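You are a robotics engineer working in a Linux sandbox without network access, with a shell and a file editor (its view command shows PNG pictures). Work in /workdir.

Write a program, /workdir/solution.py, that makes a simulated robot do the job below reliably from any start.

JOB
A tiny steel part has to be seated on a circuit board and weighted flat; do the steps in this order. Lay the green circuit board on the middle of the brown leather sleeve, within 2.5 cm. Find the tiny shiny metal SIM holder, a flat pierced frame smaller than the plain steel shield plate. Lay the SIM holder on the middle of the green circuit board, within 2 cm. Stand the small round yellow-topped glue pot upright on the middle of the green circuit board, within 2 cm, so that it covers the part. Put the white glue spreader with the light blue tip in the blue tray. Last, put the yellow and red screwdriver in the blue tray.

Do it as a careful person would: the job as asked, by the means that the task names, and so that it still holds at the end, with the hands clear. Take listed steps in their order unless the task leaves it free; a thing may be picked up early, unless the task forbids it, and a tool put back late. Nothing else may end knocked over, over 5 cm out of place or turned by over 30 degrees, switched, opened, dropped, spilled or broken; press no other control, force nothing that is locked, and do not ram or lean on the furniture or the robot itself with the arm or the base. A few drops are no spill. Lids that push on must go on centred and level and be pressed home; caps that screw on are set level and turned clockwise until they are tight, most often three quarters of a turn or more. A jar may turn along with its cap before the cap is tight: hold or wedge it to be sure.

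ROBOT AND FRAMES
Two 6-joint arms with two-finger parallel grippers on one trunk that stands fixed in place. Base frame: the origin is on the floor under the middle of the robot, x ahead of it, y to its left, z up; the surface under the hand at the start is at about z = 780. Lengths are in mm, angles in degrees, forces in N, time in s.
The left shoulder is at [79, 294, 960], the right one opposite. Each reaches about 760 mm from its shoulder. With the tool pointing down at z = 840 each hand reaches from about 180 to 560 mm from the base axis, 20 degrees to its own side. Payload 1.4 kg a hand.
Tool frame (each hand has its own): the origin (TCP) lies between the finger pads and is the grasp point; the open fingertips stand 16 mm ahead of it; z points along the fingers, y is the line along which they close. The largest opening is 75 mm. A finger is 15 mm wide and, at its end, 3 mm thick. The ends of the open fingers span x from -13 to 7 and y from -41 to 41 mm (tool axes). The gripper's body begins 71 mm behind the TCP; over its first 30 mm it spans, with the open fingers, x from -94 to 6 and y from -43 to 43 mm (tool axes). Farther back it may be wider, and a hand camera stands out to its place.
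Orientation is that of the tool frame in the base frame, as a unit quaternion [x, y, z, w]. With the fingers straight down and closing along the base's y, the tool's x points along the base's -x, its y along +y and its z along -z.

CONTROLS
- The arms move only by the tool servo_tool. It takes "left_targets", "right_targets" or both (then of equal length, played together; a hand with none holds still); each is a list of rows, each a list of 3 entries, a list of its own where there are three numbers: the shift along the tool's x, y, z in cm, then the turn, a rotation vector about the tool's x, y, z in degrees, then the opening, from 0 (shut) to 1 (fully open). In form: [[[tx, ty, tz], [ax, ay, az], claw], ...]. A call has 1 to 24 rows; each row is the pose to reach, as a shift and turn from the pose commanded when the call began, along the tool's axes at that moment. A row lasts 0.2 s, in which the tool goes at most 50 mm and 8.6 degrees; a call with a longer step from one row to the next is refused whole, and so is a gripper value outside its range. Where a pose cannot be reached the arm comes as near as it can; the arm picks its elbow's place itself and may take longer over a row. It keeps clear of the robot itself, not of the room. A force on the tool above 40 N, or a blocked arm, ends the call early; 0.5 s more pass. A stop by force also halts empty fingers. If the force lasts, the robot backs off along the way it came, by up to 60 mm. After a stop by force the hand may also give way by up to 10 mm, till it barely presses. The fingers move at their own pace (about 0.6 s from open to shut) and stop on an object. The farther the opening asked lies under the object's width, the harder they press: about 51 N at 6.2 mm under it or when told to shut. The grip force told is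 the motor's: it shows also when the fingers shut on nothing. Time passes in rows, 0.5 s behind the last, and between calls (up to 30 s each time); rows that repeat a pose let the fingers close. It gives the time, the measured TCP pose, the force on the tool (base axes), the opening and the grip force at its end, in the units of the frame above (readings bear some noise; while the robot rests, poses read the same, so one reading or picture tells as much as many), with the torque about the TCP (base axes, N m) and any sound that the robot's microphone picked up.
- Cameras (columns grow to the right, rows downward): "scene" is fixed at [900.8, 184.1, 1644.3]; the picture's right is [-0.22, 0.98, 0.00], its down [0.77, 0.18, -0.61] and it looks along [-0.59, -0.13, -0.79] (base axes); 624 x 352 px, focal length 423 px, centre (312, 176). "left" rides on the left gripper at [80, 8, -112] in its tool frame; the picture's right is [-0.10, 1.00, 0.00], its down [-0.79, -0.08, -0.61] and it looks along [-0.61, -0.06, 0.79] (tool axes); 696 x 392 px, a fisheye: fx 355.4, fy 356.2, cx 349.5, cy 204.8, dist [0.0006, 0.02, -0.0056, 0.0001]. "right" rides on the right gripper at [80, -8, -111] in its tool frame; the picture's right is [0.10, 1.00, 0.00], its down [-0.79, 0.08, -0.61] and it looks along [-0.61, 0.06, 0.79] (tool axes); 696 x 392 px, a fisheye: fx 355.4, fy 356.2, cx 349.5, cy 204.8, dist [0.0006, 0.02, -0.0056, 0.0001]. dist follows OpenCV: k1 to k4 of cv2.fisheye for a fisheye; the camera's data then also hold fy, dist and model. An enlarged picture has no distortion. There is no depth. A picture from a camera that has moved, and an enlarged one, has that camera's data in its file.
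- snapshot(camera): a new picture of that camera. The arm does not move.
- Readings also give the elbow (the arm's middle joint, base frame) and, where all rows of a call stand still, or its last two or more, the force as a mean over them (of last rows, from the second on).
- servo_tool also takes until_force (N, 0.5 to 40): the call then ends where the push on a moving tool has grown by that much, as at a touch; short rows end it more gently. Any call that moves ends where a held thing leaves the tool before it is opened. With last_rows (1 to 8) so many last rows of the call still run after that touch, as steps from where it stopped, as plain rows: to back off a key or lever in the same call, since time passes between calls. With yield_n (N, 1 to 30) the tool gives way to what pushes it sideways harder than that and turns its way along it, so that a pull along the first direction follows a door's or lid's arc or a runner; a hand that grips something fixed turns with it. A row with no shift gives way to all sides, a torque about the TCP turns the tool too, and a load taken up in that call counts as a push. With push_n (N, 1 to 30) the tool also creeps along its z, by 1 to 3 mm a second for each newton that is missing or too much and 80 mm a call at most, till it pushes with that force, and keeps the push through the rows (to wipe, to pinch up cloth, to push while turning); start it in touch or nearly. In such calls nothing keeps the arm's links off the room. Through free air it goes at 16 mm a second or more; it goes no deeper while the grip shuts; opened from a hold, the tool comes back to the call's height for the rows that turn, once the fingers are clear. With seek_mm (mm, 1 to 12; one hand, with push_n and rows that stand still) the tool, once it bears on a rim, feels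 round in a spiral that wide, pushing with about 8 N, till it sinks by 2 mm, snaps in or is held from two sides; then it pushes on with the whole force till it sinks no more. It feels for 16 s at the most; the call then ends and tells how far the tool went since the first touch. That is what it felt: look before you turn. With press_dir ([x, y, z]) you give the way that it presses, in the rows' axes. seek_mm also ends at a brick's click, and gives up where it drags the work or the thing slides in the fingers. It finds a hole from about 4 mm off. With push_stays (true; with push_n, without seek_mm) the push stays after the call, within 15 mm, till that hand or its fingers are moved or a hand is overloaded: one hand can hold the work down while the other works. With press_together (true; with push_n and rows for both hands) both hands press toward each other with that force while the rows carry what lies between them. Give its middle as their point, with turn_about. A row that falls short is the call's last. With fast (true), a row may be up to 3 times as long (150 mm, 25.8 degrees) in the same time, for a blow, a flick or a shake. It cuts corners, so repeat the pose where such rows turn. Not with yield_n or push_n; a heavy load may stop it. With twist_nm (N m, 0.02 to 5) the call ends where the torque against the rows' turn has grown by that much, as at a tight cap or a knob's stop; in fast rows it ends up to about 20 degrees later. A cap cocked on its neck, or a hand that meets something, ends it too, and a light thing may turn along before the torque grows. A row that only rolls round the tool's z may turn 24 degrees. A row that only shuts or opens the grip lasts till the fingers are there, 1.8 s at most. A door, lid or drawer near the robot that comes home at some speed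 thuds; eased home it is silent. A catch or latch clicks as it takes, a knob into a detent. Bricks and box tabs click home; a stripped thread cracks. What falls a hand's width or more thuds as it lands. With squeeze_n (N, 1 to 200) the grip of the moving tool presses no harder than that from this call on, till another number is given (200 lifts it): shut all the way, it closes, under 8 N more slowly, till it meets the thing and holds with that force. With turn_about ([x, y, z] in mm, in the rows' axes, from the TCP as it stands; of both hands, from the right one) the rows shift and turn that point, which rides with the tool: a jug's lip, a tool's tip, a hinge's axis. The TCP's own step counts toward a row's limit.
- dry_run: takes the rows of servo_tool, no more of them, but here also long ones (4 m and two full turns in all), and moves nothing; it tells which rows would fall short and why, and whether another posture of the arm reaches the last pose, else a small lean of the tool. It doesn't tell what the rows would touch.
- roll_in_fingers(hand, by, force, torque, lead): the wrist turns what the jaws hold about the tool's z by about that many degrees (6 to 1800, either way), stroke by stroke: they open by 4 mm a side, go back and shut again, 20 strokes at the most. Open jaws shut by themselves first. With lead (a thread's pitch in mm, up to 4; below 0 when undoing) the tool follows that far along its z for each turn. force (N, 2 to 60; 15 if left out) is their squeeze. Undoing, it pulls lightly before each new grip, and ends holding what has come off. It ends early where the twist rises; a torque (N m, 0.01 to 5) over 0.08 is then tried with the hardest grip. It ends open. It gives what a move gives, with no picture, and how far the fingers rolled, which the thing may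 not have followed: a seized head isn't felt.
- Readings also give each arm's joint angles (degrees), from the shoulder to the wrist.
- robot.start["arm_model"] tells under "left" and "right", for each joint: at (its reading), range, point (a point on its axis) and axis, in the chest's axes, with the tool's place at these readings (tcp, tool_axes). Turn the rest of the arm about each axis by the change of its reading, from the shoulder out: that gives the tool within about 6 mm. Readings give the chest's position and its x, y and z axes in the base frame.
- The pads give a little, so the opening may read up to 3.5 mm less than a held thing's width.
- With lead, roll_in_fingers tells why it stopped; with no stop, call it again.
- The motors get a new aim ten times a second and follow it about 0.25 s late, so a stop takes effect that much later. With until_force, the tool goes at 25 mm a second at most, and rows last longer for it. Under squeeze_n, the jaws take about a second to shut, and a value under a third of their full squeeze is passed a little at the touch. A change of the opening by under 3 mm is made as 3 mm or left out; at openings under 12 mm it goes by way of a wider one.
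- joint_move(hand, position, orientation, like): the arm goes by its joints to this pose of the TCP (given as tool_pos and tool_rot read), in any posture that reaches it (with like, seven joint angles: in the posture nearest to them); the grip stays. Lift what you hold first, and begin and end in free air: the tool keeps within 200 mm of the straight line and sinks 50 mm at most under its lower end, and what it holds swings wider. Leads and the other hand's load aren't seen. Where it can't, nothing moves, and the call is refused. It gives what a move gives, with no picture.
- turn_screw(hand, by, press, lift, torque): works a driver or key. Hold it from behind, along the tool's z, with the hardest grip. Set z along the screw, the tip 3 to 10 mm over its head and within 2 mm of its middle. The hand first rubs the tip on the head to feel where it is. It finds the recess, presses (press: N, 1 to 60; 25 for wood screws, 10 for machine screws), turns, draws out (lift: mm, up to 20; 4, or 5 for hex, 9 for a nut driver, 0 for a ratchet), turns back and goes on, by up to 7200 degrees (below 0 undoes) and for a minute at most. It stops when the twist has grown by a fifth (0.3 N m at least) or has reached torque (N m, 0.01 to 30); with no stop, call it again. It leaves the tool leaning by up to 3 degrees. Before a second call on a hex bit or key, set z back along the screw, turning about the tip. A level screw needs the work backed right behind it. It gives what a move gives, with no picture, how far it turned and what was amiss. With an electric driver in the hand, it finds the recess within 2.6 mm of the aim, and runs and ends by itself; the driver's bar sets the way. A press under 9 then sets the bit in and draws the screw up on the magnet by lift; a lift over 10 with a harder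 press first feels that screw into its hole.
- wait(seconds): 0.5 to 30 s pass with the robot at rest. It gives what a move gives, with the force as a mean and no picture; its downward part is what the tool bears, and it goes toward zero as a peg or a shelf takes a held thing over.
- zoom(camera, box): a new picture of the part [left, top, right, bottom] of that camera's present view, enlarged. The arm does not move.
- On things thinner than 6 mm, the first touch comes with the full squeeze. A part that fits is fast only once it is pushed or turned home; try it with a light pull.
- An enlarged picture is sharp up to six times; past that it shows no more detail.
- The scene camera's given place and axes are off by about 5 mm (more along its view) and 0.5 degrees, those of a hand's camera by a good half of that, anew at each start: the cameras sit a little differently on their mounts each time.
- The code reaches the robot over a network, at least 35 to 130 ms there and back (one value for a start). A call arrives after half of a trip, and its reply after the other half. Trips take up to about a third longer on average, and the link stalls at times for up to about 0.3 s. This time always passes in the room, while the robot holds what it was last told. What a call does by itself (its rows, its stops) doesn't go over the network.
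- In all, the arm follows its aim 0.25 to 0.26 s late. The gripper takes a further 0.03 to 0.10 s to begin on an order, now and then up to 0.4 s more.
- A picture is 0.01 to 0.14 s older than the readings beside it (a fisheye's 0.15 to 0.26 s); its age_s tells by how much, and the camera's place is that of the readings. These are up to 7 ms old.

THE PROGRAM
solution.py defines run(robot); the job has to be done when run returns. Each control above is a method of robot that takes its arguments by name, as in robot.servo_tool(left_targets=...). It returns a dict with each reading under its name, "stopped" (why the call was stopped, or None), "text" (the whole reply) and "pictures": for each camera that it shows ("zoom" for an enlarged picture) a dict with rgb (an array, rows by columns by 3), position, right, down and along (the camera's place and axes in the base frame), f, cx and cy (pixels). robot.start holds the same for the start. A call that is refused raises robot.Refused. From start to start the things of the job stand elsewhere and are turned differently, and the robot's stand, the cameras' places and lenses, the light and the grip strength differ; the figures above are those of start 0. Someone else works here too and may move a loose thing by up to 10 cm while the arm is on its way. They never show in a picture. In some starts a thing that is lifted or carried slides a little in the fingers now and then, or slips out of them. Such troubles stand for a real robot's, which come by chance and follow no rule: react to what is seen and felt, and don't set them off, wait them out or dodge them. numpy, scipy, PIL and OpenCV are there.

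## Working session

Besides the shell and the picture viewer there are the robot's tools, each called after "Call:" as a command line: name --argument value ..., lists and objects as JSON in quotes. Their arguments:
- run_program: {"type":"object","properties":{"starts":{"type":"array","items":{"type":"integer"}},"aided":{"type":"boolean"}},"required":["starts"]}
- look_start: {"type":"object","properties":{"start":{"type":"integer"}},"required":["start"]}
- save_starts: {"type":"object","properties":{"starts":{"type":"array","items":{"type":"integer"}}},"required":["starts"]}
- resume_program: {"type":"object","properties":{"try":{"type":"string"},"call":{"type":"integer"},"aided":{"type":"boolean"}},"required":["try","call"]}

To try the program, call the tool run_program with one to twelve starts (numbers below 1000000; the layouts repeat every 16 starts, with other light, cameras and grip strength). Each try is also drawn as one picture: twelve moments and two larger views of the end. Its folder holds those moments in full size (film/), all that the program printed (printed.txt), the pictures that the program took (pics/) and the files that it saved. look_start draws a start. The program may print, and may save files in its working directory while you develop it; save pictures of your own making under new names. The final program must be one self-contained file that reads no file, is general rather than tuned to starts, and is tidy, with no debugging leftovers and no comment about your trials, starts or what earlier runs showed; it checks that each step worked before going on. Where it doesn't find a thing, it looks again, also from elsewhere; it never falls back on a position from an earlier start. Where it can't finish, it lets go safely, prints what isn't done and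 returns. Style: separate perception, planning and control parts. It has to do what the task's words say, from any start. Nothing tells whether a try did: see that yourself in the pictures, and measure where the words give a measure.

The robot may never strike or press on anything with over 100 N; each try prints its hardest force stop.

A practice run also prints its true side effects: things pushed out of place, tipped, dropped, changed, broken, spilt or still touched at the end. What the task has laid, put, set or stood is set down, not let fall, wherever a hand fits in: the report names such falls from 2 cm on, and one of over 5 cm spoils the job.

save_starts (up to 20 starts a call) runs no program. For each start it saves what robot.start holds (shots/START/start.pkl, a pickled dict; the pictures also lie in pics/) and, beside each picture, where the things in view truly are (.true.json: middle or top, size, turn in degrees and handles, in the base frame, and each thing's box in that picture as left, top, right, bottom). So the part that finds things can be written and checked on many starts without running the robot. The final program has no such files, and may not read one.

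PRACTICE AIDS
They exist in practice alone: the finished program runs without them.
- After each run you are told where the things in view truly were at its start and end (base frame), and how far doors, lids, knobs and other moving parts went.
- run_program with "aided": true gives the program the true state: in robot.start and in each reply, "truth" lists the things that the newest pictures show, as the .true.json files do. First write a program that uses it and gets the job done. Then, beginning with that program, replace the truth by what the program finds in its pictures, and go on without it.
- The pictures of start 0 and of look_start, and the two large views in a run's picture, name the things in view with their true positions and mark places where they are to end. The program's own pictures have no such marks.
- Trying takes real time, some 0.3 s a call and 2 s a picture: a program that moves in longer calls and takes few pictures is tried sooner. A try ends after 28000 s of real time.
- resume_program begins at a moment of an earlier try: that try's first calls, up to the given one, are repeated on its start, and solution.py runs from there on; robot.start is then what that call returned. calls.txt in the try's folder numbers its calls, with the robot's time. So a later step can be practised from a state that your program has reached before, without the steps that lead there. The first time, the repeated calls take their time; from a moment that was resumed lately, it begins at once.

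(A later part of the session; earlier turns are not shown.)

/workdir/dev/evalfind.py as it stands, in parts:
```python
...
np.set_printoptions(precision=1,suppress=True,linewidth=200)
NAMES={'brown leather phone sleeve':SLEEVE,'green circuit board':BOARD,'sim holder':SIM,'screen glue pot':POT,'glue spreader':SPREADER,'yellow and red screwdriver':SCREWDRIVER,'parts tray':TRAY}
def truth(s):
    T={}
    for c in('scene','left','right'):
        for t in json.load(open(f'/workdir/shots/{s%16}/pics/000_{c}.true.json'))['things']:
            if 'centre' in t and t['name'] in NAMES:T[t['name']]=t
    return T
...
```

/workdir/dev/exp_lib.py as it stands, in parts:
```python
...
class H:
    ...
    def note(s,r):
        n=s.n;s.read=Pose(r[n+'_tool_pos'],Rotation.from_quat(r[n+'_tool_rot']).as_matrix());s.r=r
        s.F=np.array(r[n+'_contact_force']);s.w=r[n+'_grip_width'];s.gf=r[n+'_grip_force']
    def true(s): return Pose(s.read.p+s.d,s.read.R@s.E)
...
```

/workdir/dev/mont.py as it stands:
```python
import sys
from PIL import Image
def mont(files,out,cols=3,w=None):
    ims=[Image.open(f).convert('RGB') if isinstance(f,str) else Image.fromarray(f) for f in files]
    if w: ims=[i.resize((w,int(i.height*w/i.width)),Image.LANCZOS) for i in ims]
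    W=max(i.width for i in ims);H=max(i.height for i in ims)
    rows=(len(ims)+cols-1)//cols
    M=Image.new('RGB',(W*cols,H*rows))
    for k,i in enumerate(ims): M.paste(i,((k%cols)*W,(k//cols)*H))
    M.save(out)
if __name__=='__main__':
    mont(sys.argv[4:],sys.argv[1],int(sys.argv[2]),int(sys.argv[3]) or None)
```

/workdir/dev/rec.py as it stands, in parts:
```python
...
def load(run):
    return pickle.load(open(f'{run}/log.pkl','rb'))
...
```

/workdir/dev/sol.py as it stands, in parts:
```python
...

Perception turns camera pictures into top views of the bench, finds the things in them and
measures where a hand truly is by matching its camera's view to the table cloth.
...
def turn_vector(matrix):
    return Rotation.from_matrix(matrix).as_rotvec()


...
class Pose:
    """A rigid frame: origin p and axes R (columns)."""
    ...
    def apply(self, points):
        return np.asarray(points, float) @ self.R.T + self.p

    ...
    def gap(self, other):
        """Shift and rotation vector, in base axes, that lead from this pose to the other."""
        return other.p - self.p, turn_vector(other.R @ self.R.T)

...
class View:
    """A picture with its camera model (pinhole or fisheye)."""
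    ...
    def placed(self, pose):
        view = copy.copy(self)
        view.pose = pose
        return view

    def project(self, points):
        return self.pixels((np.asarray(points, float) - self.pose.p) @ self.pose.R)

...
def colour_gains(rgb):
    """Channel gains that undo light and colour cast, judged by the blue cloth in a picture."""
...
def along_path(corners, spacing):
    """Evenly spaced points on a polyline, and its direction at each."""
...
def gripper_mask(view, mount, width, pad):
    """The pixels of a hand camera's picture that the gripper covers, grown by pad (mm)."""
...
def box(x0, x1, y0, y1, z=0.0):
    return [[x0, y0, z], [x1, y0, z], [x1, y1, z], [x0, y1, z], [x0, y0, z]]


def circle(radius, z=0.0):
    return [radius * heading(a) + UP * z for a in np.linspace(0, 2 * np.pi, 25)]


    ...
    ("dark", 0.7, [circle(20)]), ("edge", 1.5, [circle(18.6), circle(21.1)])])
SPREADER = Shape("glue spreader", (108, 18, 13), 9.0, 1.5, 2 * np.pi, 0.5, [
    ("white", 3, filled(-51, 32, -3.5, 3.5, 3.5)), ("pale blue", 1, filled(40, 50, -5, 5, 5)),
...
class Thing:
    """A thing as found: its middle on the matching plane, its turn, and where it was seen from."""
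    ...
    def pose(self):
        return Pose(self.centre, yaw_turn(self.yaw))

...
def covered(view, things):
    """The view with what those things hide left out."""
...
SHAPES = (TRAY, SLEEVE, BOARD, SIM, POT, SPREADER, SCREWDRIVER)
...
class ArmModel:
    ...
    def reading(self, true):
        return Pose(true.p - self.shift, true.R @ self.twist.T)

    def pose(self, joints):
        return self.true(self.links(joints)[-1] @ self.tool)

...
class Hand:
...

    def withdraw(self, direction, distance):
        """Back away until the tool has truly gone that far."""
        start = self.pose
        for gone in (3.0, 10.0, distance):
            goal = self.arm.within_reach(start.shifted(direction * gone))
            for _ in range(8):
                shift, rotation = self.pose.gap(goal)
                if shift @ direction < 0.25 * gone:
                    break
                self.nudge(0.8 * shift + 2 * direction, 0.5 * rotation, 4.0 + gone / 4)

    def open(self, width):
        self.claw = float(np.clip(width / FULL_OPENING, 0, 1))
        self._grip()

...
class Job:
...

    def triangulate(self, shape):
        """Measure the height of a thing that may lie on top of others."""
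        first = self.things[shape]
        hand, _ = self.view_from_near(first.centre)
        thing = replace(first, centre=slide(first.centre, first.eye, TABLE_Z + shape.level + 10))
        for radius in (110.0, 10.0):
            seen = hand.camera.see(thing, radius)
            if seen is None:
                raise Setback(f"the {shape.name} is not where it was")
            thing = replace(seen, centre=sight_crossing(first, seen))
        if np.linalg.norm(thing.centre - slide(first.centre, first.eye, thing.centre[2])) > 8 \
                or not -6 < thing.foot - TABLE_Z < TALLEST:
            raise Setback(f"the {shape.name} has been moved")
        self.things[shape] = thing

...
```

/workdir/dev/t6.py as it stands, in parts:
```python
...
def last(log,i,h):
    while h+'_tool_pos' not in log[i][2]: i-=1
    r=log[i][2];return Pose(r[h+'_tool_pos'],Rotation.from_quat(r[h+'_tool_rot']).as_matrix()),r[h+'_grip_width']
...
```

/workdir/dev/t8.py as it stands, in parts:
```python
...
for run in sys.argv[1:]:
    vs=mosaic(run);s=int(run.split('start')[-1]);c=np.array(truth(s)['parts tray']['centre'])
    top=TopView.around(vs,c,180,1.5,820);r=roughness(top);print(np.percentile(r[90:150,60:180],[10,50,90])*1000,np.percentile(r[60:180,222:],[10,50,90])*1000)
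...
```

View /tmp/a.png

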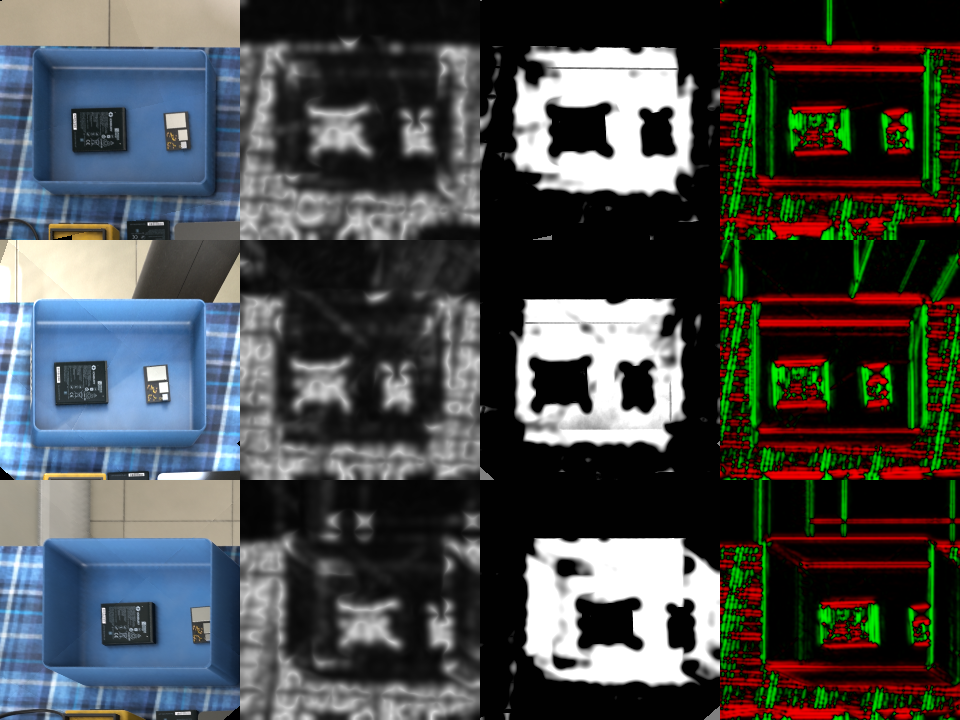

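```bash
cd /workdir; cat > dev/devlog.py <<'E'
"""tracing wrapper: runs sol.run with logs in trace.txt and log.pkl (no pictures; see pics/)"""
import sys,time,pickle,traceback,numpy as np
import sol
np.set_printoptions(precision=1,suppress=True,linewidth=200)
NAMES={'brown leather phone sleeve':sol.SLEEVE,'green circuit board':sol.BOARD,'sim holder':sol.SIM,'screen glue pot':sol.POT,'glue spreader':sol.SPREADER,'yellow and red screwdriver':sol.SCREWDRIVER,'parts tray':sol.TRAY}
class R:
    def __init__(s,r): s._r=r;s.start=r.start;s.Refused=r.Refused;s.n=0;s.truth={};s.last=r.start;s.log=[]
    def __getattr__(s,n):
        f=getattr(s._r,n)
        def g(**k):
            s.n+=1;r=f(**k)
            for t in r.get('truth',[]):
                if t['name'] in NAMES and 'centre' in t: s.truth[NAMES[t['name']]]=t
            if 'time' in r: s.last=r
            s.log.append((s.n,n,k,{a:b for a,b in r.items() if a not in('pictures','text')}))
            return r
        return g
def nm(sh): return sh.name.split()[-1][:6]
def run(robot,main=None):
    r=R(robot);out=open('trace.txt','w');t0=time.time();finds=[]
    def log(*a): print('%d %.0fs/%.0f'%(r.n,r.last['time'],time.time()-t0),*a,file=out,flush=True)
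    def th(t):
        if t is None: return 'None'
        s='%s %s y%.0f s%.2f'%(nm(t.shape),t.centre,np.degrees(t.yaw),t.score);x=r.truth.get(t.shape)
        if x: s+=' T%s y%.0f t%s'%(np.array(x['centre']).astype(int),x['yaw']+90*(t.shape is sol.SIM),x.get('tilt'))
        return s
    def hs(h): return 'p%s lag%s F%s w%.1f f%.1f'%(h.pose.p,h.reading.p-h.command.p,np.array(r.last[h.name+'_contact_force']).round().astype(int),h.width,r.last[h.name+'_grip_force'])
    def wrap(o,name,after):
        f=getattr(o,name)
        def g(*a,**k):
            n0=r.n
            try: x=f(*a,**k)
            except Exception as e: log(name,'!!',repr(e)[:150]);raise
            s=after(x,r.n-n0,*a,**k)
            if s: log(name,s)
            return x
        setattr(o,name,g)
    def err(h,g): d,w=g.gap(h.pose);return 'err%s %s'%(d,np.degrees(w))
    H=sol.Hand;J=sol.Job
    wrap(H,'settle',lambda x,n,h,g,*a,**k:'%d %s lag%s'%(n,err(h,g),h.reading.p-h.command.p))
    wrap(H,'lower',lambda x,n,h,g,*a,**k:'%d %s %s'%(n,err(h,g),hs(h)))
    for m in('withdraw','travel','shut'): wrap(H,m,lambda x,n,h,*a,**k:'%d %s'%(n,hs(h)))
    wrap(H,'look',lambda x,n,h,*a:'%s %s d%s E%s'%(h.name,x,h.arm.shift,np.degrees(sol.turn_vector(h.arm.twist))))
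    def see(x,n,c,e,*a,**k):
        finds.append(dict(n=r.n,hand=c.name,pose=(c.view.pose.p,c.view.pose.R),mount=(c.mount.p,c.mount.R),width=c.width,gains=c.view.gains,shape=e.shape.name,centre=e.centre,yaw=e.yaw,args=a[:2],cover=[(t.shape.name,t.centre,t.yaw) for t in (a[2] if len(a)>2 else ())],found=x and (x.centre,x.yaw,x.score)))
        return 'r%.0f %s'%(a[0],th(x))+(' d%s'%(x.centre-e.centre) if x else ' '+nm(e.shape))
    wrap(sol.HandCamera,'see',see)
    wrap(sol.HandCamera,'fit',lambda x,n,c,w:'%s %s %s'%(c.name,c.mount_fitted,c.mount.p))
    wrap(sol.Bench,'survey',lambda x,n,b,w:'missing %s '%[nm(s) for s in x]+' | '.join(th(t) for t in b.things.values() if t.shape in w))
    def pl(p):
        z=p.grasp.hold.R[:,2];return '%s cost %.0f relay %s tilt %.0f spin %.0f w%.0f place %s'%(p.arm.name,p.cost,p.relay,np.degrees(np.arccos(-z[2])),np.degrees(p.grasp.spin),p.grasp.width,p.place.p)
    wrap(J,'plan',lambda x,n,*a:pl(x))
    wrap(J,'triangulate',lambda x,n,j,s:th(j.things[s]))
    wrap(J,'do',lambda x,n,j,s:'======== %s %s'%(s.words,x))
    try: (main or sol.run)(r)
    except Exception: log(traceback.format_exc());print(traceback.format_exc()[-700:])
    finally: pickle.dump((r.log,finds),open('log.pkl','wb'))
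E
cat > solution.py <<'E'
import sys; sys.path.insert(0,'/workdir/dev')
import devlog
def run(robot): devlog.run(robot)
E
cp solution.py dev/wrapper.py
```

```text
(no output)
```

Call:
run_program --starts '[0]' --aided true

```text
start 0: the program ran to its end; ended at 916 s after 908 calls; force stops 0; side effects: none; picture: runs/009_start0/film.png
truly, at the start (base frame, mm): green circuit board middle [354.0, 314.0, 781.0], turned -65.0 degrees; brown leather phone sleeve middle [433.0, 126.0, 782.0], turned 107.0 degrees; sim holder middle [406.0, 11.0, 781.0], turned 30.0 degrees; screen glue pot middle [362.0, 404.0, 786.0], turned -6.0 degrees; glue spreader middle [292.0, 6.0, 786.0], turned 168.0 degrees; parts tray top [370.0, -270.0, 783.0], turned 0.0 degrees; yellow and red screwdriver middle [638.0, 7.0, 808.0], turned -75.0 degrees; black circuit board middle [370.0, -200.0, 785.0], turned 5.0 degrees; cell tester middle [555.0, 265.0, 794.0], turned -90.0 degrees; parts tray middle [370.0, -270.0, 800.0], turned 0.0 degrees; cell tester slider middle [573.0, 293.0, 807.0], slid to -0.0 (shut 0.0, open 4.0); white corner bracket middle [545.0, 64.0, 781.0], turned -90.0 degrees; heating plate dial middle [536.0, 373.0, 811.0], turned to 0.0 degrees (shut 0.0, open 270.0); phone battery middle [596.0, 126.0, 786.0], turned -125.0 degrees; spare phone battery middle [370.0, -320.0, 786.0], turned 2.0 degrees; steel shield plate middle [617.0, 156.0, 780.0], turned -90.0 degrees
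truly, at the end (base frame, mm): green circuit board middle [434.0, 109.0, 786.0], turned -71.0 degrees; brown leather phone sleeve middle [428.0, 124.0, 782.0], turned 107.0 degrees; sim holder middle [435.0, 111.0, 789.0], turned 18.0 degrees; screen glue pot middle [435.0, 112.0, 796.0], turned -99.0 degrees; glue spreader middle [395.0, -247.0, 790.0], turned 180.0 degrees; parts tray top [370.0, -270.0, 783.0], turned 0.0 degrees; yellow and red screwdriver middle [329.0, -37.0, 790.0], turned 90.0 degrees; spare phone battery middle [370.0, -320.0, 786.0], turned 2.0 degrees; parts tray middle [370.0, -270.0, 800.0], turned 0.0 degrees; black circuit board middle [370.0, -200.0, 785.0], turned 5.0 degrees; charger start key middle [523.0, -363.0, 797.0], slid to -0.0 (shut 0.0, open 2.0); heating plate dial middle [536.0, 373.0, 811.0], turned to 0.0 degrees (shut 0.0, open 270.0); cell tester slider middle [573.0, 293.0, 807.0], slid to -0.0 (shut 0.0, open 4.0); battery charger middle [585.0, -335.0, 799.0], turned -90.0 degrees; cell tester middle [555.0, 265.0, 794.0], turned -90.0 degrees; heating plate middle [610.0, 435.0, 815.0], turned -90.0 degrees
truly, parts that move: cell tester slider slides from 0 (shut) to 4 (open) mm: -0 at the start, -0 to -0 on the way, -0 at the end; heating plate dial turns from 0 (shut) to 270 (open) degrees: 0 at the start, 0 to 0 on the way, 0 at the end; charger start key slides from 0 (shut) to 2 (open) mm: -0 at the start, -0 to -0 on the way, -0 at the end; tweezers upper leg turns from 0 (shut) to 3 (open) degrees: -0 at the start, -0 to -0 on the way, -0 at the end; remote volume up key slides from 0 (shut) to 1 (open) mm: -0 at the start, -0 to -0 on the way, -0 at the end; remote number seven key slides from 0 (shut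) to 1 (open) mm: -0 at the start, -0 to -0 on the way, -0 at the end; remote number four key slides from 0 (shut) to 1 (open) mm: -0 at the start, -0 to -0 on the way, -0 at the end; remote number one key slides from 0 (shut) to 1 (open) mm: -0 at the start, -0 to -0 on the way, -0 at the end
done: lay the circuit board on the sleeve
done: lay the SIM holder on the circuit board
stand the glue pot on the SIM holder: the glue pot has been moved
done: stand the glue pot on the SIM holder
done: put the glue spreader in the tray
put the screwdriver in the tray: the screwdriver has been moved
put the screwdriver in the tray: the tray is not where it was
put the screwdriver in the tray: the tray is not where it was
put the screwdriver in the tray: the tray is not where it was
put the screwdriver in the tray: the tray is not where it was
put the screwdriver in the tray: the tray is not where it was
put the screwdriver in the tray: the tray is not where it was
put the screwdriver in the tray: the tray is not where it was
not done: put the screwdriver in the tray
```

```bash
cd /workdir; wc -l runs/009_start0/trace.txt; grep -v " look " runs/009_start0/trace.txt | cut -c1-170 | head -75
```

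```text
384 runs/009_start0/trace.txt
2 1s/2 fit left True [  80.2   10.2 -109.7]
4 3s/5 fit right True [  82.9   -8.3 -108. ]
28 3s/47 survey missing [] sleeve [431.6 127.7 784.5] y107 s0.95 T[433 126 782] y107 t0 | board [351.7 317.4 781. ] y-66 s0.75 T[354 314 781] y-65 t0
28 3s/47 plan left cost 22 relay False tilt 0 spin 0 w38 place [431.6 127.7 786. ]
29 40s/76 travel 1 p[352.9 317.9 866. ] lag[1.2 0.5 3.4] F[2 0 2] w75.0 f0.2
31 40s/79 see r16 board [352.7 317.1 781. ] y-66 s0.80 T[354 314 781] y-65 t0 d[ 1.  -0.3  0. ]
31 40s/79 plan left cost 22 relay False tilt 0 spin 0 w38 place [431.6 127.7 786. ]
34 46s/84 settle 2 err[-2.5 -0.4 -0.7] [-0.   0.5  0.2] lag[0.2 0.3 2.4]
36 46s/86 see r16 board [351.9 317.4 781. ] y-66 s0.80 T[354 314 781] y-65 t0 d[-0.9  0.3  0. ]
38 49s/89 settle 2 err[-1.  -0.1 -1.3] [-0.2  0.   0.3] lag[ 1.4 -0.4  1.6]
44 55s/95 lower 6 err[ 0.7  0.5 -0.1] [0.4 0.1 0. ] p[352.6 317.9 798.5] lag[2.2 0.4 8.4] F[-1  0  5] w56.0 f0.0
46 55s/98 see r16 board [351.9 317.3 781. ] y-66 s0.79 T[354 314 781] y-65 t0 d[ 0.1 -0.1  0. ]
48 60s/105 shut 2 p[349.5 317.4 798.2] lag[-0.9  0.   8.1] F[-2  0  6] w37.2 f13.1
54 66s/117 withdraw 6 p[350.6 317.3 821.2] lag[-1.8 -0.3 -3.7] F[0 0 0] w37.2 f12.0
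55 70s/124 travel 1 p[439.9 107.4 835.8] lag[1.4 2.4 2.6] F[-4  3 -2] w37.2 f12.7
56 70s/125 see r16 sleeve [435.4 112.5 784.5] y108 s0.60 T[433 126 782] y107 t0 d[  3.8 -15.3   0. ]
60 75s/137 settle 4 err[-0.   0.4 -1.2] [0.2 0.1 0. ] lag[-4.5  0.2 -8.9]
62 77s/141 settle 2 err[ 0.5 -0.   1.5] [-0.2 -0.3 -0.1] lag[-1.6 -0.9 -2.9]
64 77s/145 see r12 board [433.7 111.1 799.2] y-73 s0.68 T[437 110 799] y-72 t1 d[-1.   0.3  0. ]
71 85s/159 lower 7 err[ 0.5 -0.1 -0.1] [-0.1 -0.3  0.1] p[436.5 113.2 803.1] lag[ 1.  -2.1  8.9] F[-4  2  3] w37.2 f12.6
78 94s/170 withdraw 6 p[438.7 112.8 848.4] lag[-1.4  0.9 -6.1] F[ 1 -1 -2] w51.2 f0.1
80 94s/172 see r16 board [432.  111.1 786. ] y-71 s0.82 T[435 110 786] y-71 t0 d[-4.1 -1.2  0. ]
80 94s/172 see r16 sleeve [425.4 127.2 784.5] y107 s0.68 T[428 124 782] y107 t0 d[-10.   14.7   0. ]
80 94s/172 do ======== lay the circuit board on the sleeve True
81 99s/178 travel 1 p[219.1 417.4 981.3] lag[ 3.   0.3 -0.1] F[2 0 1] w75.0 f0.0
106 100s/189 survey missing [] holder [400.7  12.  781. ] y120 s0.81 T[406  11 781] y120 t0 | board [431.9 111.1 786. ] y-71 s0.76 T[435 110 786] y-71 t0
106 100s/189 plan left cost 30 relay False tilt 0 spin 0 w20 place [431.9 111.1 789. ]
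107 109s/196 travel 1 p[406.    0.  865.3] lag[-0.5 -0.1  2.7] F[-7  7 -1] w75.0 f0.1
109 109s/199 see r16 holder [400.9  12.1 781. ] y120 s0.65 T[406  11 781] y120 t0 d[0.2 0.  0. ]
109 109s/199 plan left cost 32 relay False tilt 0 spin 0 w20 place [431.9 111.1 789. ]
112 117s/205 settle 2 err[ 1.6 -0.5  1.9] [-0.2 -0.4  0.3] lag[ 1.3 -0.5  5.4]
114 117s/208 see r16 holder [400.9  12.  781. ] y120 s0.66 T[406  11 781] y120 t0 d[-0. -0.  0.]
118 122s/212 settle 4 err[-1.   0.8 -0.9] [ 0.2  0.3 -0.1] lag[-0.4  1.2 -0.3]
124 128s/219 lower 6 err[0.2 0.  0.1] [-0.1 -0.2  0. ] p[409.   -1.8 798.7] lag[ 1.4 -0.2  8.5] F[-2  2  2] w36.1 f0.0
126 128s/221 see r16 holder [400.9  12.  781. ] y120 s0.66 T[406  11 781] y120 t0 d[-0. -0.  0.]
128 133s/227 shut 2 p[407.2  -2.7 798.4] lag[-0.2 -1.1  8.3] F[-5  4  2] w19.6 f4.4
134 139s/242 withdraw 6 p[407.6  -2.8 820.1] lag[-1.   0.8 -7.7] F[ 4 -2 -1] w19.6 f5.7
135 141s/246 travel 1 p[443.   70.6 829.9] lag[-1.9 -1.7 -6.5] F[ 5 -4 -1] w19.6 f5.3
137 141s/250 see r16 board [432.  111.4 786. ] y-72 s0.79 T[435 110 786] y-71 t0 d[0.1 0.3 0. ]
138 144s/254 settle 1 err[-0.1 -2.5  1.2] [ 0.3 -0.2 -0.2] lag[-2.7 -1.5 -6.1]
139 145s/256 settle 1 err[0.1 1.3 2. ] [0.1 0.2 0.1] lag[-2.6  0.1 -4.6]
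141 145s/259 see r12 holder [432.8 114.7 803.4] y104 s0.42 T[437 113 804] y104 t1 d[-0.3  1.1  0. ]
147 152s/273 lower 6 err[-0.8  0.9 -1. ] [-0.  -0.1 -0.5] p[437.6  96.6 805.4] lag[ 0.2 -0.5  6.5] F[-4  3  1] w19.6 f5.1
154 160s/284 withdraw 6 p[438.1  96.  850.1] lag[-2.9  1.7 -7.7] F[-2  2 -3] w33.6 f0.0
156 160s/286 see r16 holder [430.8 112.3 789. ] y108 s0.40 T[435 111 789] y108 t0 d[-0.6 -0.   0. ]
157 160s/287 see r16 board [431.3 110.9 786. ] y-72 s0.74 T[434 109 786] y-71 t0 d[-0.7 -0.5  0. ]
157 160s/287 do ======== lay the SIM holder on the circuit board True
158 166s/291 travel 1 p[218.4 419.2 980. ] lag[ 2.3  2.  -0.6] F[3 1 1] w75.0 f0.0
183 166s/305 survey missing [] pot [359.8 408.4 792.5] y0 s0.94 T[362 404 786] y-6 t0 | board [430.9 110.9 786. ] y-72 s0.71 T[434 109 786] y-71 t0
183 166s/305 plan left cost 0 relay False tilt 0 spin 0 w42 place [430.8 112.1 802.5]
184 174s/311 travel 1 p[360.9 410.2 869.3] lag[1.2 1.8 4.2] F[-1 -1  1] w75.0 f0.0
186 174s/313 see r16 pot [361.8 408.3 792.5] y0 s0.93 T[362 404 786] y-6 t0 d[ 2.  -0.1  0. ]
186 174s/313 plan left cost 0 relay False tilt 0 spin 0 w42 place [430.8 112.1 802.5]
190 181s/320 settle 2 err[1.1 0.4 1.6] [ 0.  -0.5 -0.1] lag[2.4 1.1 4.2]
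192 181s/322 see r16 None pot
192 181s/322 see r115 pot [303.  404.3 792.5] y0 s0.76 T[304 400 786] y-10 t0 d[-58.7  -4.    0. ]
198 189s/328 withdraw 5 p[361.5 408.4 855.1] lag[-2.4 -0.5 -5.3] F[ 1  1 -2] w75.0 f0.1
199 192s/331 travel 1 p[220.7 430.5 981.6] lag[ 2.6  2.9 -0.3] F[3 0 1] w75.0 f0.0
224 192s/343 survey missing [] pot [300.8 404.8 792.5] y0 s0.93 T[304 400 786] y-10 t0 | board [430.9 110.9 786. ] y-71 s0.70 T[434 109 786] y-71 t0
224 192s/343 plan left cost 0 relay False tilt 0 spin 0 w42 place [431.  112.2 802.5]
225 200s/348 travel 1 p[301.6 405.3 867.9] lag[0.8 0.5 2.8] F[0 1 2] w75.0 f0.0
227 200s/351 see r16 pot [303.  404.9 792.5] y0 s0.94 T[304 400 786] y-10 t0 d[2.2 0.1 0. ]
227 200s/351 plan left cost 0 relay False tilt 0 spin 0 w42 place [431.  112.2 802.5]
230 206s/355 settle 1 err[-0.4  0.1  3.2] [ 0.   0.3 -0.2] lag[-0.6  0.3  1.3]
232 206s/358 see r16 pot [302.8 404.8 792.5] y0 s0.94 T[304 400 786] y-10 t0 d[-0.3 -0.1  0. ]
234 209s/361 settle 2 err[-0.8 -0.4 -0.1] [ 0.   0.1 -0.1] lag[1.1 0.4 2.8]
235 210s/363 settle 1 err[1.2 0.6 1.9] [ 0.1 -0.1  0. ] lag[2.4 1.  2.8]
237 210s/365 see r16 pot [302.9 404.6 792.5] y0 s0.94 T[304 400 786] y-10 t0 d[ 0.1 -0.2  0. ]
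239 215s/370 shut 2 p[303.7 405.  802.9] lag[2.2 1.2 2.7] F[0 0 2] w40.3 f18.0
244 220s/378 withdraw 5 p[305.7 405.5 826.1] lag[-1.7 -0.4 -3.2] F[ 4  1 -2] w40.3 f18.5
245 225s/386 travel 1 p[431.9  86.8 844.3] lag[0.5 0.4 1.4] F[-4  6  0] w40.3 f18.3
247 225s/389 see r16 board [430.8 111.  786. ] y-72 s0.70 T[434 109 786] y-71 t0 d[-0.1  0.1  0. ]
249 229s/394 settle 2 err[ 0.2 -0.1 -1.1] [ 0.1 -0.  -0.1] lag[-1.9  0.3 -6.3]
251 231s/397 settle 2 err[-0.9  0.3  2.9] [-0.2 -0.  -0.1] lag[-1.7 -0.1 -0.1]
253 231s/401 see r12 pot [429.  111.8 817.6] y0 s0.77 T[433 111 811] y-100 t0 d[-0.7  0.2  0. ]
```

View /workdir/runs/009_start0/film.png

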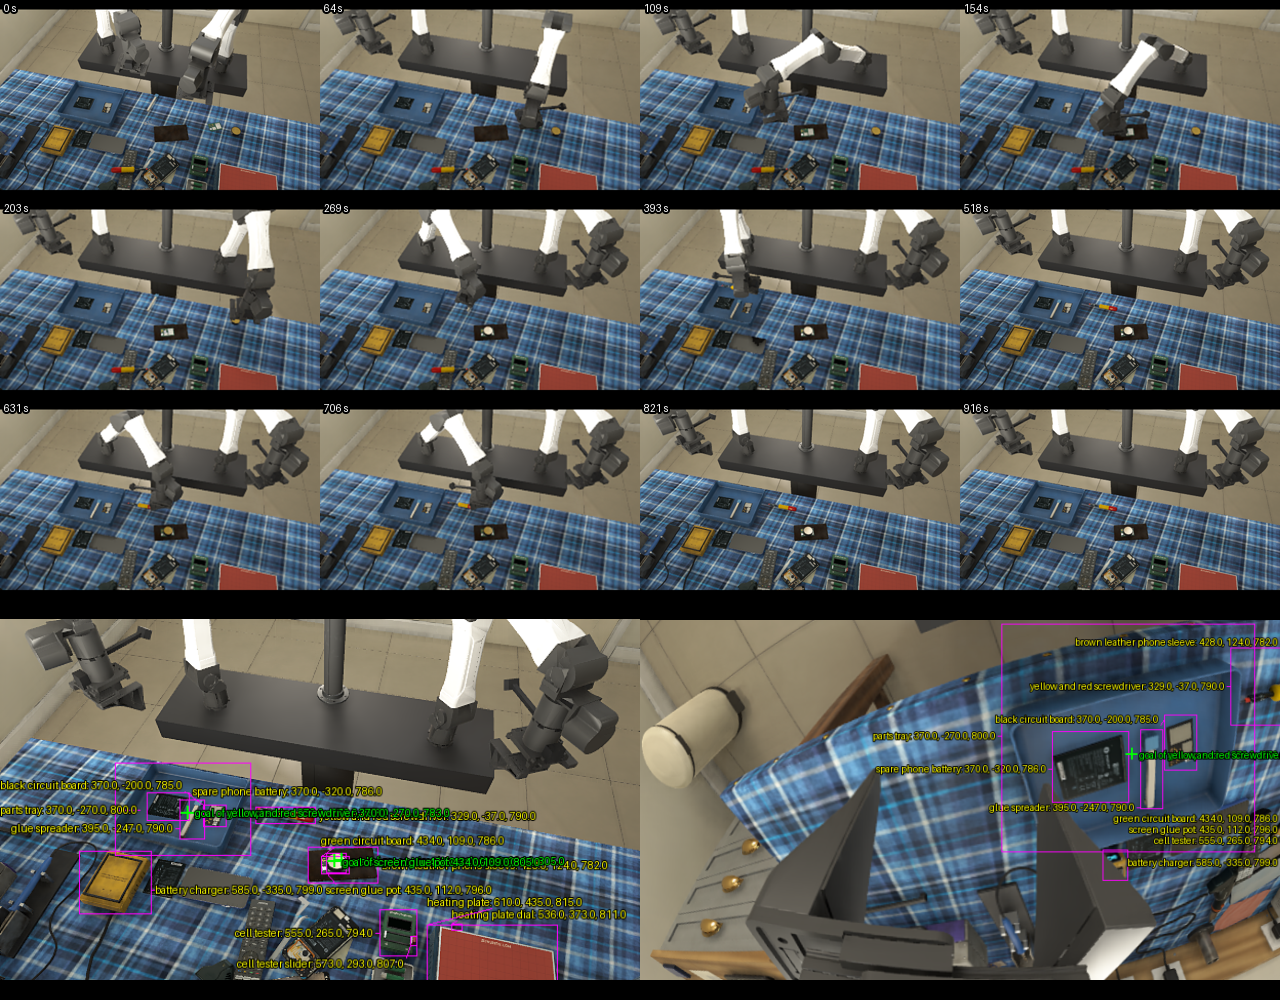

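```bash
cd /workdir; grep -v " look .* True" runs/009_start0/trace.txt | cut -c1-160 | sed -n '76,150p' | grep -v "travel 1 p\[2[12]"; ls runs/009_start0/pics | grep right | grep png | tr '\n' ' ' | cut -c1-500
```

```text
259 238s/410 lower 6 err[-0.4  0.6 -0.2] [-0.   0.2  0.1] p[431.4 111.9 812.6] lag[ 0.6 -1.4  7.7] F[-3  1  2] w40.3 f18.6
267 247s/419 withdraw 7 p[431.9 111.8 855.3] lag[-1.9  1.6 -7.5] F[ 0  0 -2] w54.3 f0.1
269 247s/421 see r16 pot [431.7 114.1 802.5] y0 s0.89 T[435 112 796] y-99 t2 d[1.1 1.2 0. ]
270 247s/422 see r16 board [431.3 111.2 786. ] y-71 s0.49 T[434 109 786] y-71 t0 d[0.4 0.3 0. ]
270 247s/422 do ======== stand the glue pot on the SIM holder True
296 254s/439 survey missing [] tray [ 362.5 -269.9  820. ] y-0 s0.60 T[ 370 -270  800] y0 t0 | spread [284.5   7.6 789. ] y169 s0.91 T[292   6 786] y168 t0
296 254s/439 plan right cost 21 relay False tilt 0 spin 0 w11 place [ 386.6 -246.   792. ]
297 264s/445 travel 1 p[287.9   5.4 869. ] lag[ 0.5 -1.6  3.9] F[-1 -2  1] w75.0 f0.1
299 264s/448 see r16 spread [287.3   6.7 789. ] y168 s0.91 T[292   6 786] y168 t0 d[ 2.8 -0.9  0. ]
299 264s/448 plan right cost 21 relay False tilt 0 spin 0 w11 place [ 386.6 -246.   792. ]
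302 270s/454 settle 2 err[0.  0.5 0.8] [-0.  -0.1 -0.1] lag[0.6 2.3 4.8]
303 270s/455 see r16 spread [287.1   8.  789. ] y168 s0.91 T[292   6 786] y168 t0 d[-0.2  1.3  0. ]
304 272s/457 settle 1 err[ 0.2 -0.   0.8] [-0.   0.1 -0.5] lag[0.9 2.4 4.7]
305 273s/459 settle 1 err[0.8 0.4 3. ] [ 0.2 -0.  -0.4] lag[1.7 2.8 5.7]
306 273s/461 see r16 spread [287.1   7.4 789. ] y168 s0.90 T[292   6 786] y168 t0 d[ 0.  -0.5  0. ]
308 278s/465 shut 2 p[290.2   5.4 801.7] lag[0.7 0.9 3.7] F[-1 -1  1] w9.2 f27.3
313 283s/473 withdraw 5 p[290.5   5.6 823.1] lag[-3.4 -2.5 -7.4] F[ 0  0 -2] w9.2 f27.5
314 287s/480 travel 1 p[ 389.9 -244.6  863.1] lag[-0.1  1.4 -3.6] F[3 1 0] w9.2 f27.4
315 287s/481 see r16 tray [ 364.3 -272.2  820. ] y-0 s0.31 T[ 370 -270  800] y0 t0 d[ 1.8 -2.3  0. ]
317 290s/486 settle 2 err[-0.2 -0.2  2.1] [-0.2 -0.4  0. ] lag[1.  0.9 4. ]
318 292s/490 settle 1 err[ 1.7 -0.   3.9] [-0.1 -0.2  0. ] lag[2.7 0.9 4. ]
319 292s/491 see r12 spread [ 390.3 -248.3  807.4] y180 s0.68 T[ 397 -247  805] y180 t1 d[-0.7  0.6  0. ]
325 299s/500 lower 6 err[0.4 0.  1. ] [ 0.1 -0.  -0.1] p[ 392.8 -248.9  805.8] lag[3.5 0.8 9.4] F[0 1 4] w9.2 f27.2
332 307s/508 withdraw 6 p[ 391.9 -249.   845.8] lag[-2.7  0.6 -5.5] F[-1  1 -2] w23.2 f0.1
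334 307s/511 see r16 spread [ 389.  -247.7  792. ] y-180 s0.95 T[ 395 -247  790] y180 t0 d[0.2 0.6 0. ]
334 307s/511 do ======== put the glue spreader in the tray True
335 311s/513 travel 1 p[ 215.2 -421.3  982.5] lag[ 2.5 -0.6  0.2] F[2 0 0] w75.0 f0.1
360 312s/524 survey missing [] tray [ 362.4 -269.9  820. ] y-0 s0.56 T[ 370 -270  800] y0 t0 | screwd [630.7   1.3 790.5] y-75 s0.98 T[638   7 808] y-75 t0
361 322s/530 travel 1 p[557.2  41.5 895.7] lag[1.  1.3 0.7] F[ 5 -2  1] w75.0 f0.0
362 322s/532 see r110 screwd [645.6  -1.9 800.5] y-75 s0.91 T[638   7 808] y-75 t0 d[11.8 -5.3  0. ]
363 322s/535 see r10 screwd [654.7 -11.9 808.8] y-71 s0.80 T[638   7 808] y-75 t0 d[ 18.8 -15.9   0. ]
363 322s/535 triangulate !! Setback('the screwdriver has been moved')
367 330s/539 withdraw 3 p[543.9  51.8 930.4] lag[ -1.1   1.1 -10.7] F[ 7 -4 -1] w75.0 f0.1
393 335s/554 survey missing [] tray [ 362.5 -269.9  820. ] y-0 s0.57 T[ 370 -270  800] y0 t0 | screwd [630.8   0.6 790.5] y-75 s0.98 T[638   7 808] y-75 t0
394 345s/559 travel 1 p[553.2  42.9 906.8] lag[ 2.1  0.5 11.8] F[ 2 -1  2] w75.0 f0.1
395 345s/561 see r110 screwd [646.3  -1.6 800.5] y-76 s0.92 T[638   7 808] y-75 t0 d[12.3 -4.4  0. ]
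396 345s/563 see r10 screwd [639.    3.2 808.7] y-77 s0.92 T[638   7 808] y-75 t0 d[ 2.6 -0.7  0. ]
396 345s/563 triangulate screwd [636.9   4.4 810.4] y-77 s0.92 T[638   7 808] y-75 t0
396 345s/565 plan right cost 63 relay False tilt 35 spin 35 w21 place [ 298.4 -277.5  793.5]
399 360s/575 travel 1 p[627.1 -50.2 883.5] lag[ 1.  -0.7  8.3] F[0 0 2] w75.0 f0.0
400 360s/576 see r16 screwd [633.9   4.1 810.4] y-74 s0.93 T[638   7 808] y-75 t0 d[-3.  -0.3  0. ]
400 360s/578 plan right cost 62 relay False tilt 35 spin 35 w21 place [ 298.4 -277.5  793.5]
402 368s/583 settle 1 err[-0.8 -0.3  3.9] [ 0.2  0.6 -0.5] lag[-0.6 -1.4  4.5]
403 368s/584 see r16 screwd [638.3   1.6 809.1] y-76 s0.91 T[638   7 808] y-75 t0 d[ 3.6 -2.4  0. ]
404 370s/586 settle 1 err[-0.8  0.4  2.7] [ 0.1 -0.1  0.4] lag[ 0.  -0.8  5. ]
407 373s/588 settle 3 err[1.4 0.2 1. ] [-0.1 -0.4 -0. ] lag[ 1.7 -0.1  6.5]
408 373s/589 see r16 screwd [637.3   2.5 811. ] y-76 s0.90 T[638   7 808] y-75 t0 d[0.6 0.8 0. ]
410 377s/595 shut 2 p[645.9 -47.3 819.7] lag[ 2.2 -0.1  6.8] F[0 0 1] w20.7 f45.7
419 386s/609 withdraw 9 p[646.9 -47.2 840.6] lag[ -3.1  -2.7 -17.1] F[-2 -1 -2] w20.4 f45.2
421 394s/618 travel 2 p[ 303.1 -227.5  860.7] lag[ 1.3 -0.4 -3.2] F[ 1 -1 -1] w20.4 f45.2
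423 394s/621 look right False d[-7.4 -0.5  6.2] E[-1.   0.4 -1.9]
423 394s/621 see r16 None tray
423 394s/622 see r115 None tray
424 399s/628 travel 1 p[325.1  20.1 834.1] lag[1.1 1.7 4.7] F[0 0 1] w20.4 f44.7
425 401s/630 settle 1 err[ 0.4 -0.   0.9] [-0.  -0.   0.1] lag[1.4 1.5 4.3]
426 402s/631 settle 1 err[-0.8 -0.2  0.3] [-0.3  0.1 -0.4] lag[0.6 1.2 3.5]
427 402s/632 see r12 screwd [325.8 -34.6 795.4] y89 s0.87 T[331 -33 792] y90 t42 d[-0.1 -7.2  0. ]
432 408s/640 lower 5 err[2.3 2.8 4.3] [ 0.1 -0.6  0.1] p[326.3  21.2 803.7] lag[ 5.1  6.2 14.5] F[-4 -4  6] w20.4 f45.4
439 416s/646 withdraw 6 p[324.1  18.6 841. ] lag[-1.8 -2.9 -9.1] F[ 0  0 -1] w34.4 f0.1
444 422s/651 withdraw 4 p[324.7  19.3 871.4] lag[-1.9 -2.4 -8.6] F[ 0  0 -3] w48.4 f0.0
445 427s/655 travel 1 p[ 217.6 -416.9  978.5] lag[ 2.3 -1.  -0.9] F[ 3 -2  1] w75.0 f0.0
470 428s/666 survey missing [] tray [ 362.5 -269.8  820. ] y-0 s0.57 T[ 370 -270  800] y0 t0 | screwd [323.7 -28.5 790.5] y89 s0.92 T[330 -33 790] y90 t45
471 437s/670 travel 1 p[272.8 -83.8 897.3] lag[ 1.3 -1.5  2.3] F[ 0 -1  1] w75.0 f0.0
472 437s/672 see r110 screwd [318.8 -37.7 800.5] y88 s0.96 T[330 -33 790] y90 t45 d[-11.7 -11.7   0. ]
473 437s/675 see r10 screwd [326.2 -29.3 788.9] y90 s0.97 T[330 -33 790] y90 t45 d[1.5 1.9 0. ]
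473 437s/675 triangulate screwd [325.3 -30.2 790.5] y90 s0.97 T[330 -33 790] y90 t45
473 437s/676 plan right cost 36 relay False tilt 5 spin -5 w21 place [ 298.5 -269.5  793.5]
474 443s/680 travel 1 p[320.4  17.1 865.5] lag[-1.4 -2.6  3.1] F[-2 -3  0] w75.0 f0.0
475 443s/681 see r16 screwd [325.2 -27.8 790.5] y90 s0.97 T[330 -33 790] y90 t45 d[-0.2  2.5  0. ]
475 443s/682 plan right cost 36 relay False tilt 5 spin -5 w21 place [ 298.5 -269.5  793.5]
478 450s/687 settle 2 err[0.9 1.4 1.5] [ 0.  -0.3 -0. ] lag[2.6 2.  6.2]
479 450s/688 see r16 screwd [325.2 -26.5 791. ] y90 s0.96 T[330 -33 790] y90 t45 d[0.  1.3 0. ]
000_right.png 324_right.png 330_right.png 333_right.png 343_right.png 347_right.png 362_right.png 431_right.png 434_right.png 440_right.png 455_right.png 456_right.png 460_right.png 506_right.png 509_right.png 513_right.png 518_right.png 524_right.png 534_right.png 546_right.png 547_right.png 551_right.png 596_right.png 599_right.png 602_right.png 615_right.png 626_right.png 627_right.png 632_right.png 674_right.png 677_right.png 681_right.png 684_right.png 695_right.png 696_right.png 700_right.
```

```bash
cd /workdir; cat > dev/lib.py <<'E'
import sys,pickle,json,glob,os,time;sys.path.insert(0,'/workdir/dev')
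from sol import *; import sol
from mont import mont
np.set_printoptions(precision=1,suppress=True,linewidth=200)
SH={s.name:s for s in SHAPES}
class Run:
    def __init__(s,tag):
        s.dir=glob.glob(f'/workdir/runs/{tag}' if '_' in tag else f'/workdir/runs/{tag}_*')[0];s.calls,s.finds=pickle.load(open(s.dir+'/log.pkl','rb'))
        fs=sorted([f for f in glob.glob(s.dir+'/pics/*.png') if not os.path.basename(f).startswith('000')],key=lambda f:int(os.path.basename(f).split('_')[0]))
        s.pc=[c for c in s.calls if c[1] in('zoom','snapshot')];assert len(fs)==len(s.pc),(len(fs),len(s.pc))
        s.file={c[0]:f for c,f in zip(s.pc,fs)};s.call={c[0]:c for c in s.calls}
    def pic(s,n):
        n=max(k for k in s.file if k<=n);f=s.file[n];p=json.load(open(f[:-3]+'json'));p['rgb']=cv2.imread(f)[...,::-1].copy();return p
    def snap(s,n): return max(c[0] for c in s.pc if c[0]<=n and c[1]=='snapshot')
    def view(s,f,whole=False):
        v=View(s.pic(s.snap(f['n']) if whole else f['n'])).placed(Pose(*f['pose']));v.gains=f['gains']
        v.hidden=gripper_mask(v,Pose(*f['mount']),f['width'],1.5 if v.dist is not None else .5)
        return covered(v,[Thing(SH[a],b,c) for a,b,c in f['cover']])
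    def at(s,n): return [f for f in s.finds if f['n']==n]
    def mosaics(s):
        out=[]
        for c in s.pc:
            if c[2]['camera']=='scene':
                if c[1]=='snapshot': out.append([c[0]])
                else: out[-1].append(c[0])
        return out
    def mosaic(s,k=0):
        m=s.mosaics()[k];w=View(s.pic(m[0]));g=colour_gains(w.rgb);vs=[View(s.pic(n)).placed(w.pose) for n in m[1:]]
        for v in vs: v.gains=g
        return vs
def shown(v,t=None):
    im=np.clip(v.rgb*v.gains,0,255).astype(np.uint8)
    if v.hidden is not None: cv2.drawContours(im,cv2.findContours(v.hidden,cv2.RETR_LIST,cv2.CHAIN_APPROX_NONE)[0],-1,(255,0,255),1)
    if t is not None:
        x,y=t.shape.size[:2]/2;o=np.array(box(-x,x,-y,y) if t.shape.period else circle(x))
        cv2.polylines(im,[v.project(t.pose.apply(along_path(o,3)[0])).clip(-5000,5000).astype(np.int32)],True,(0,255,0),1)
    return im
if __name__=='__main__':
    # lib.py run cols width n n n...
    r=Run(sys.argv[1]);ims=[]
    for n in map(int,sys.argv[4:]):
        f=r.at(n)
        if f: f=f[-1];ims.append(shown(r.view(f),f['found'] and Thing(SH[f['shape']],*f['found'])))
        else: ims.append(r.pic(n)['rgb'])
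    mont(ims,'/tmp/a.png',int(sys.argv[2]),int(sys.argv[3]) or None)
E
python dev/lib.py 009 2 560 56 315 423 363 400 408
```

```text
(no output)
```

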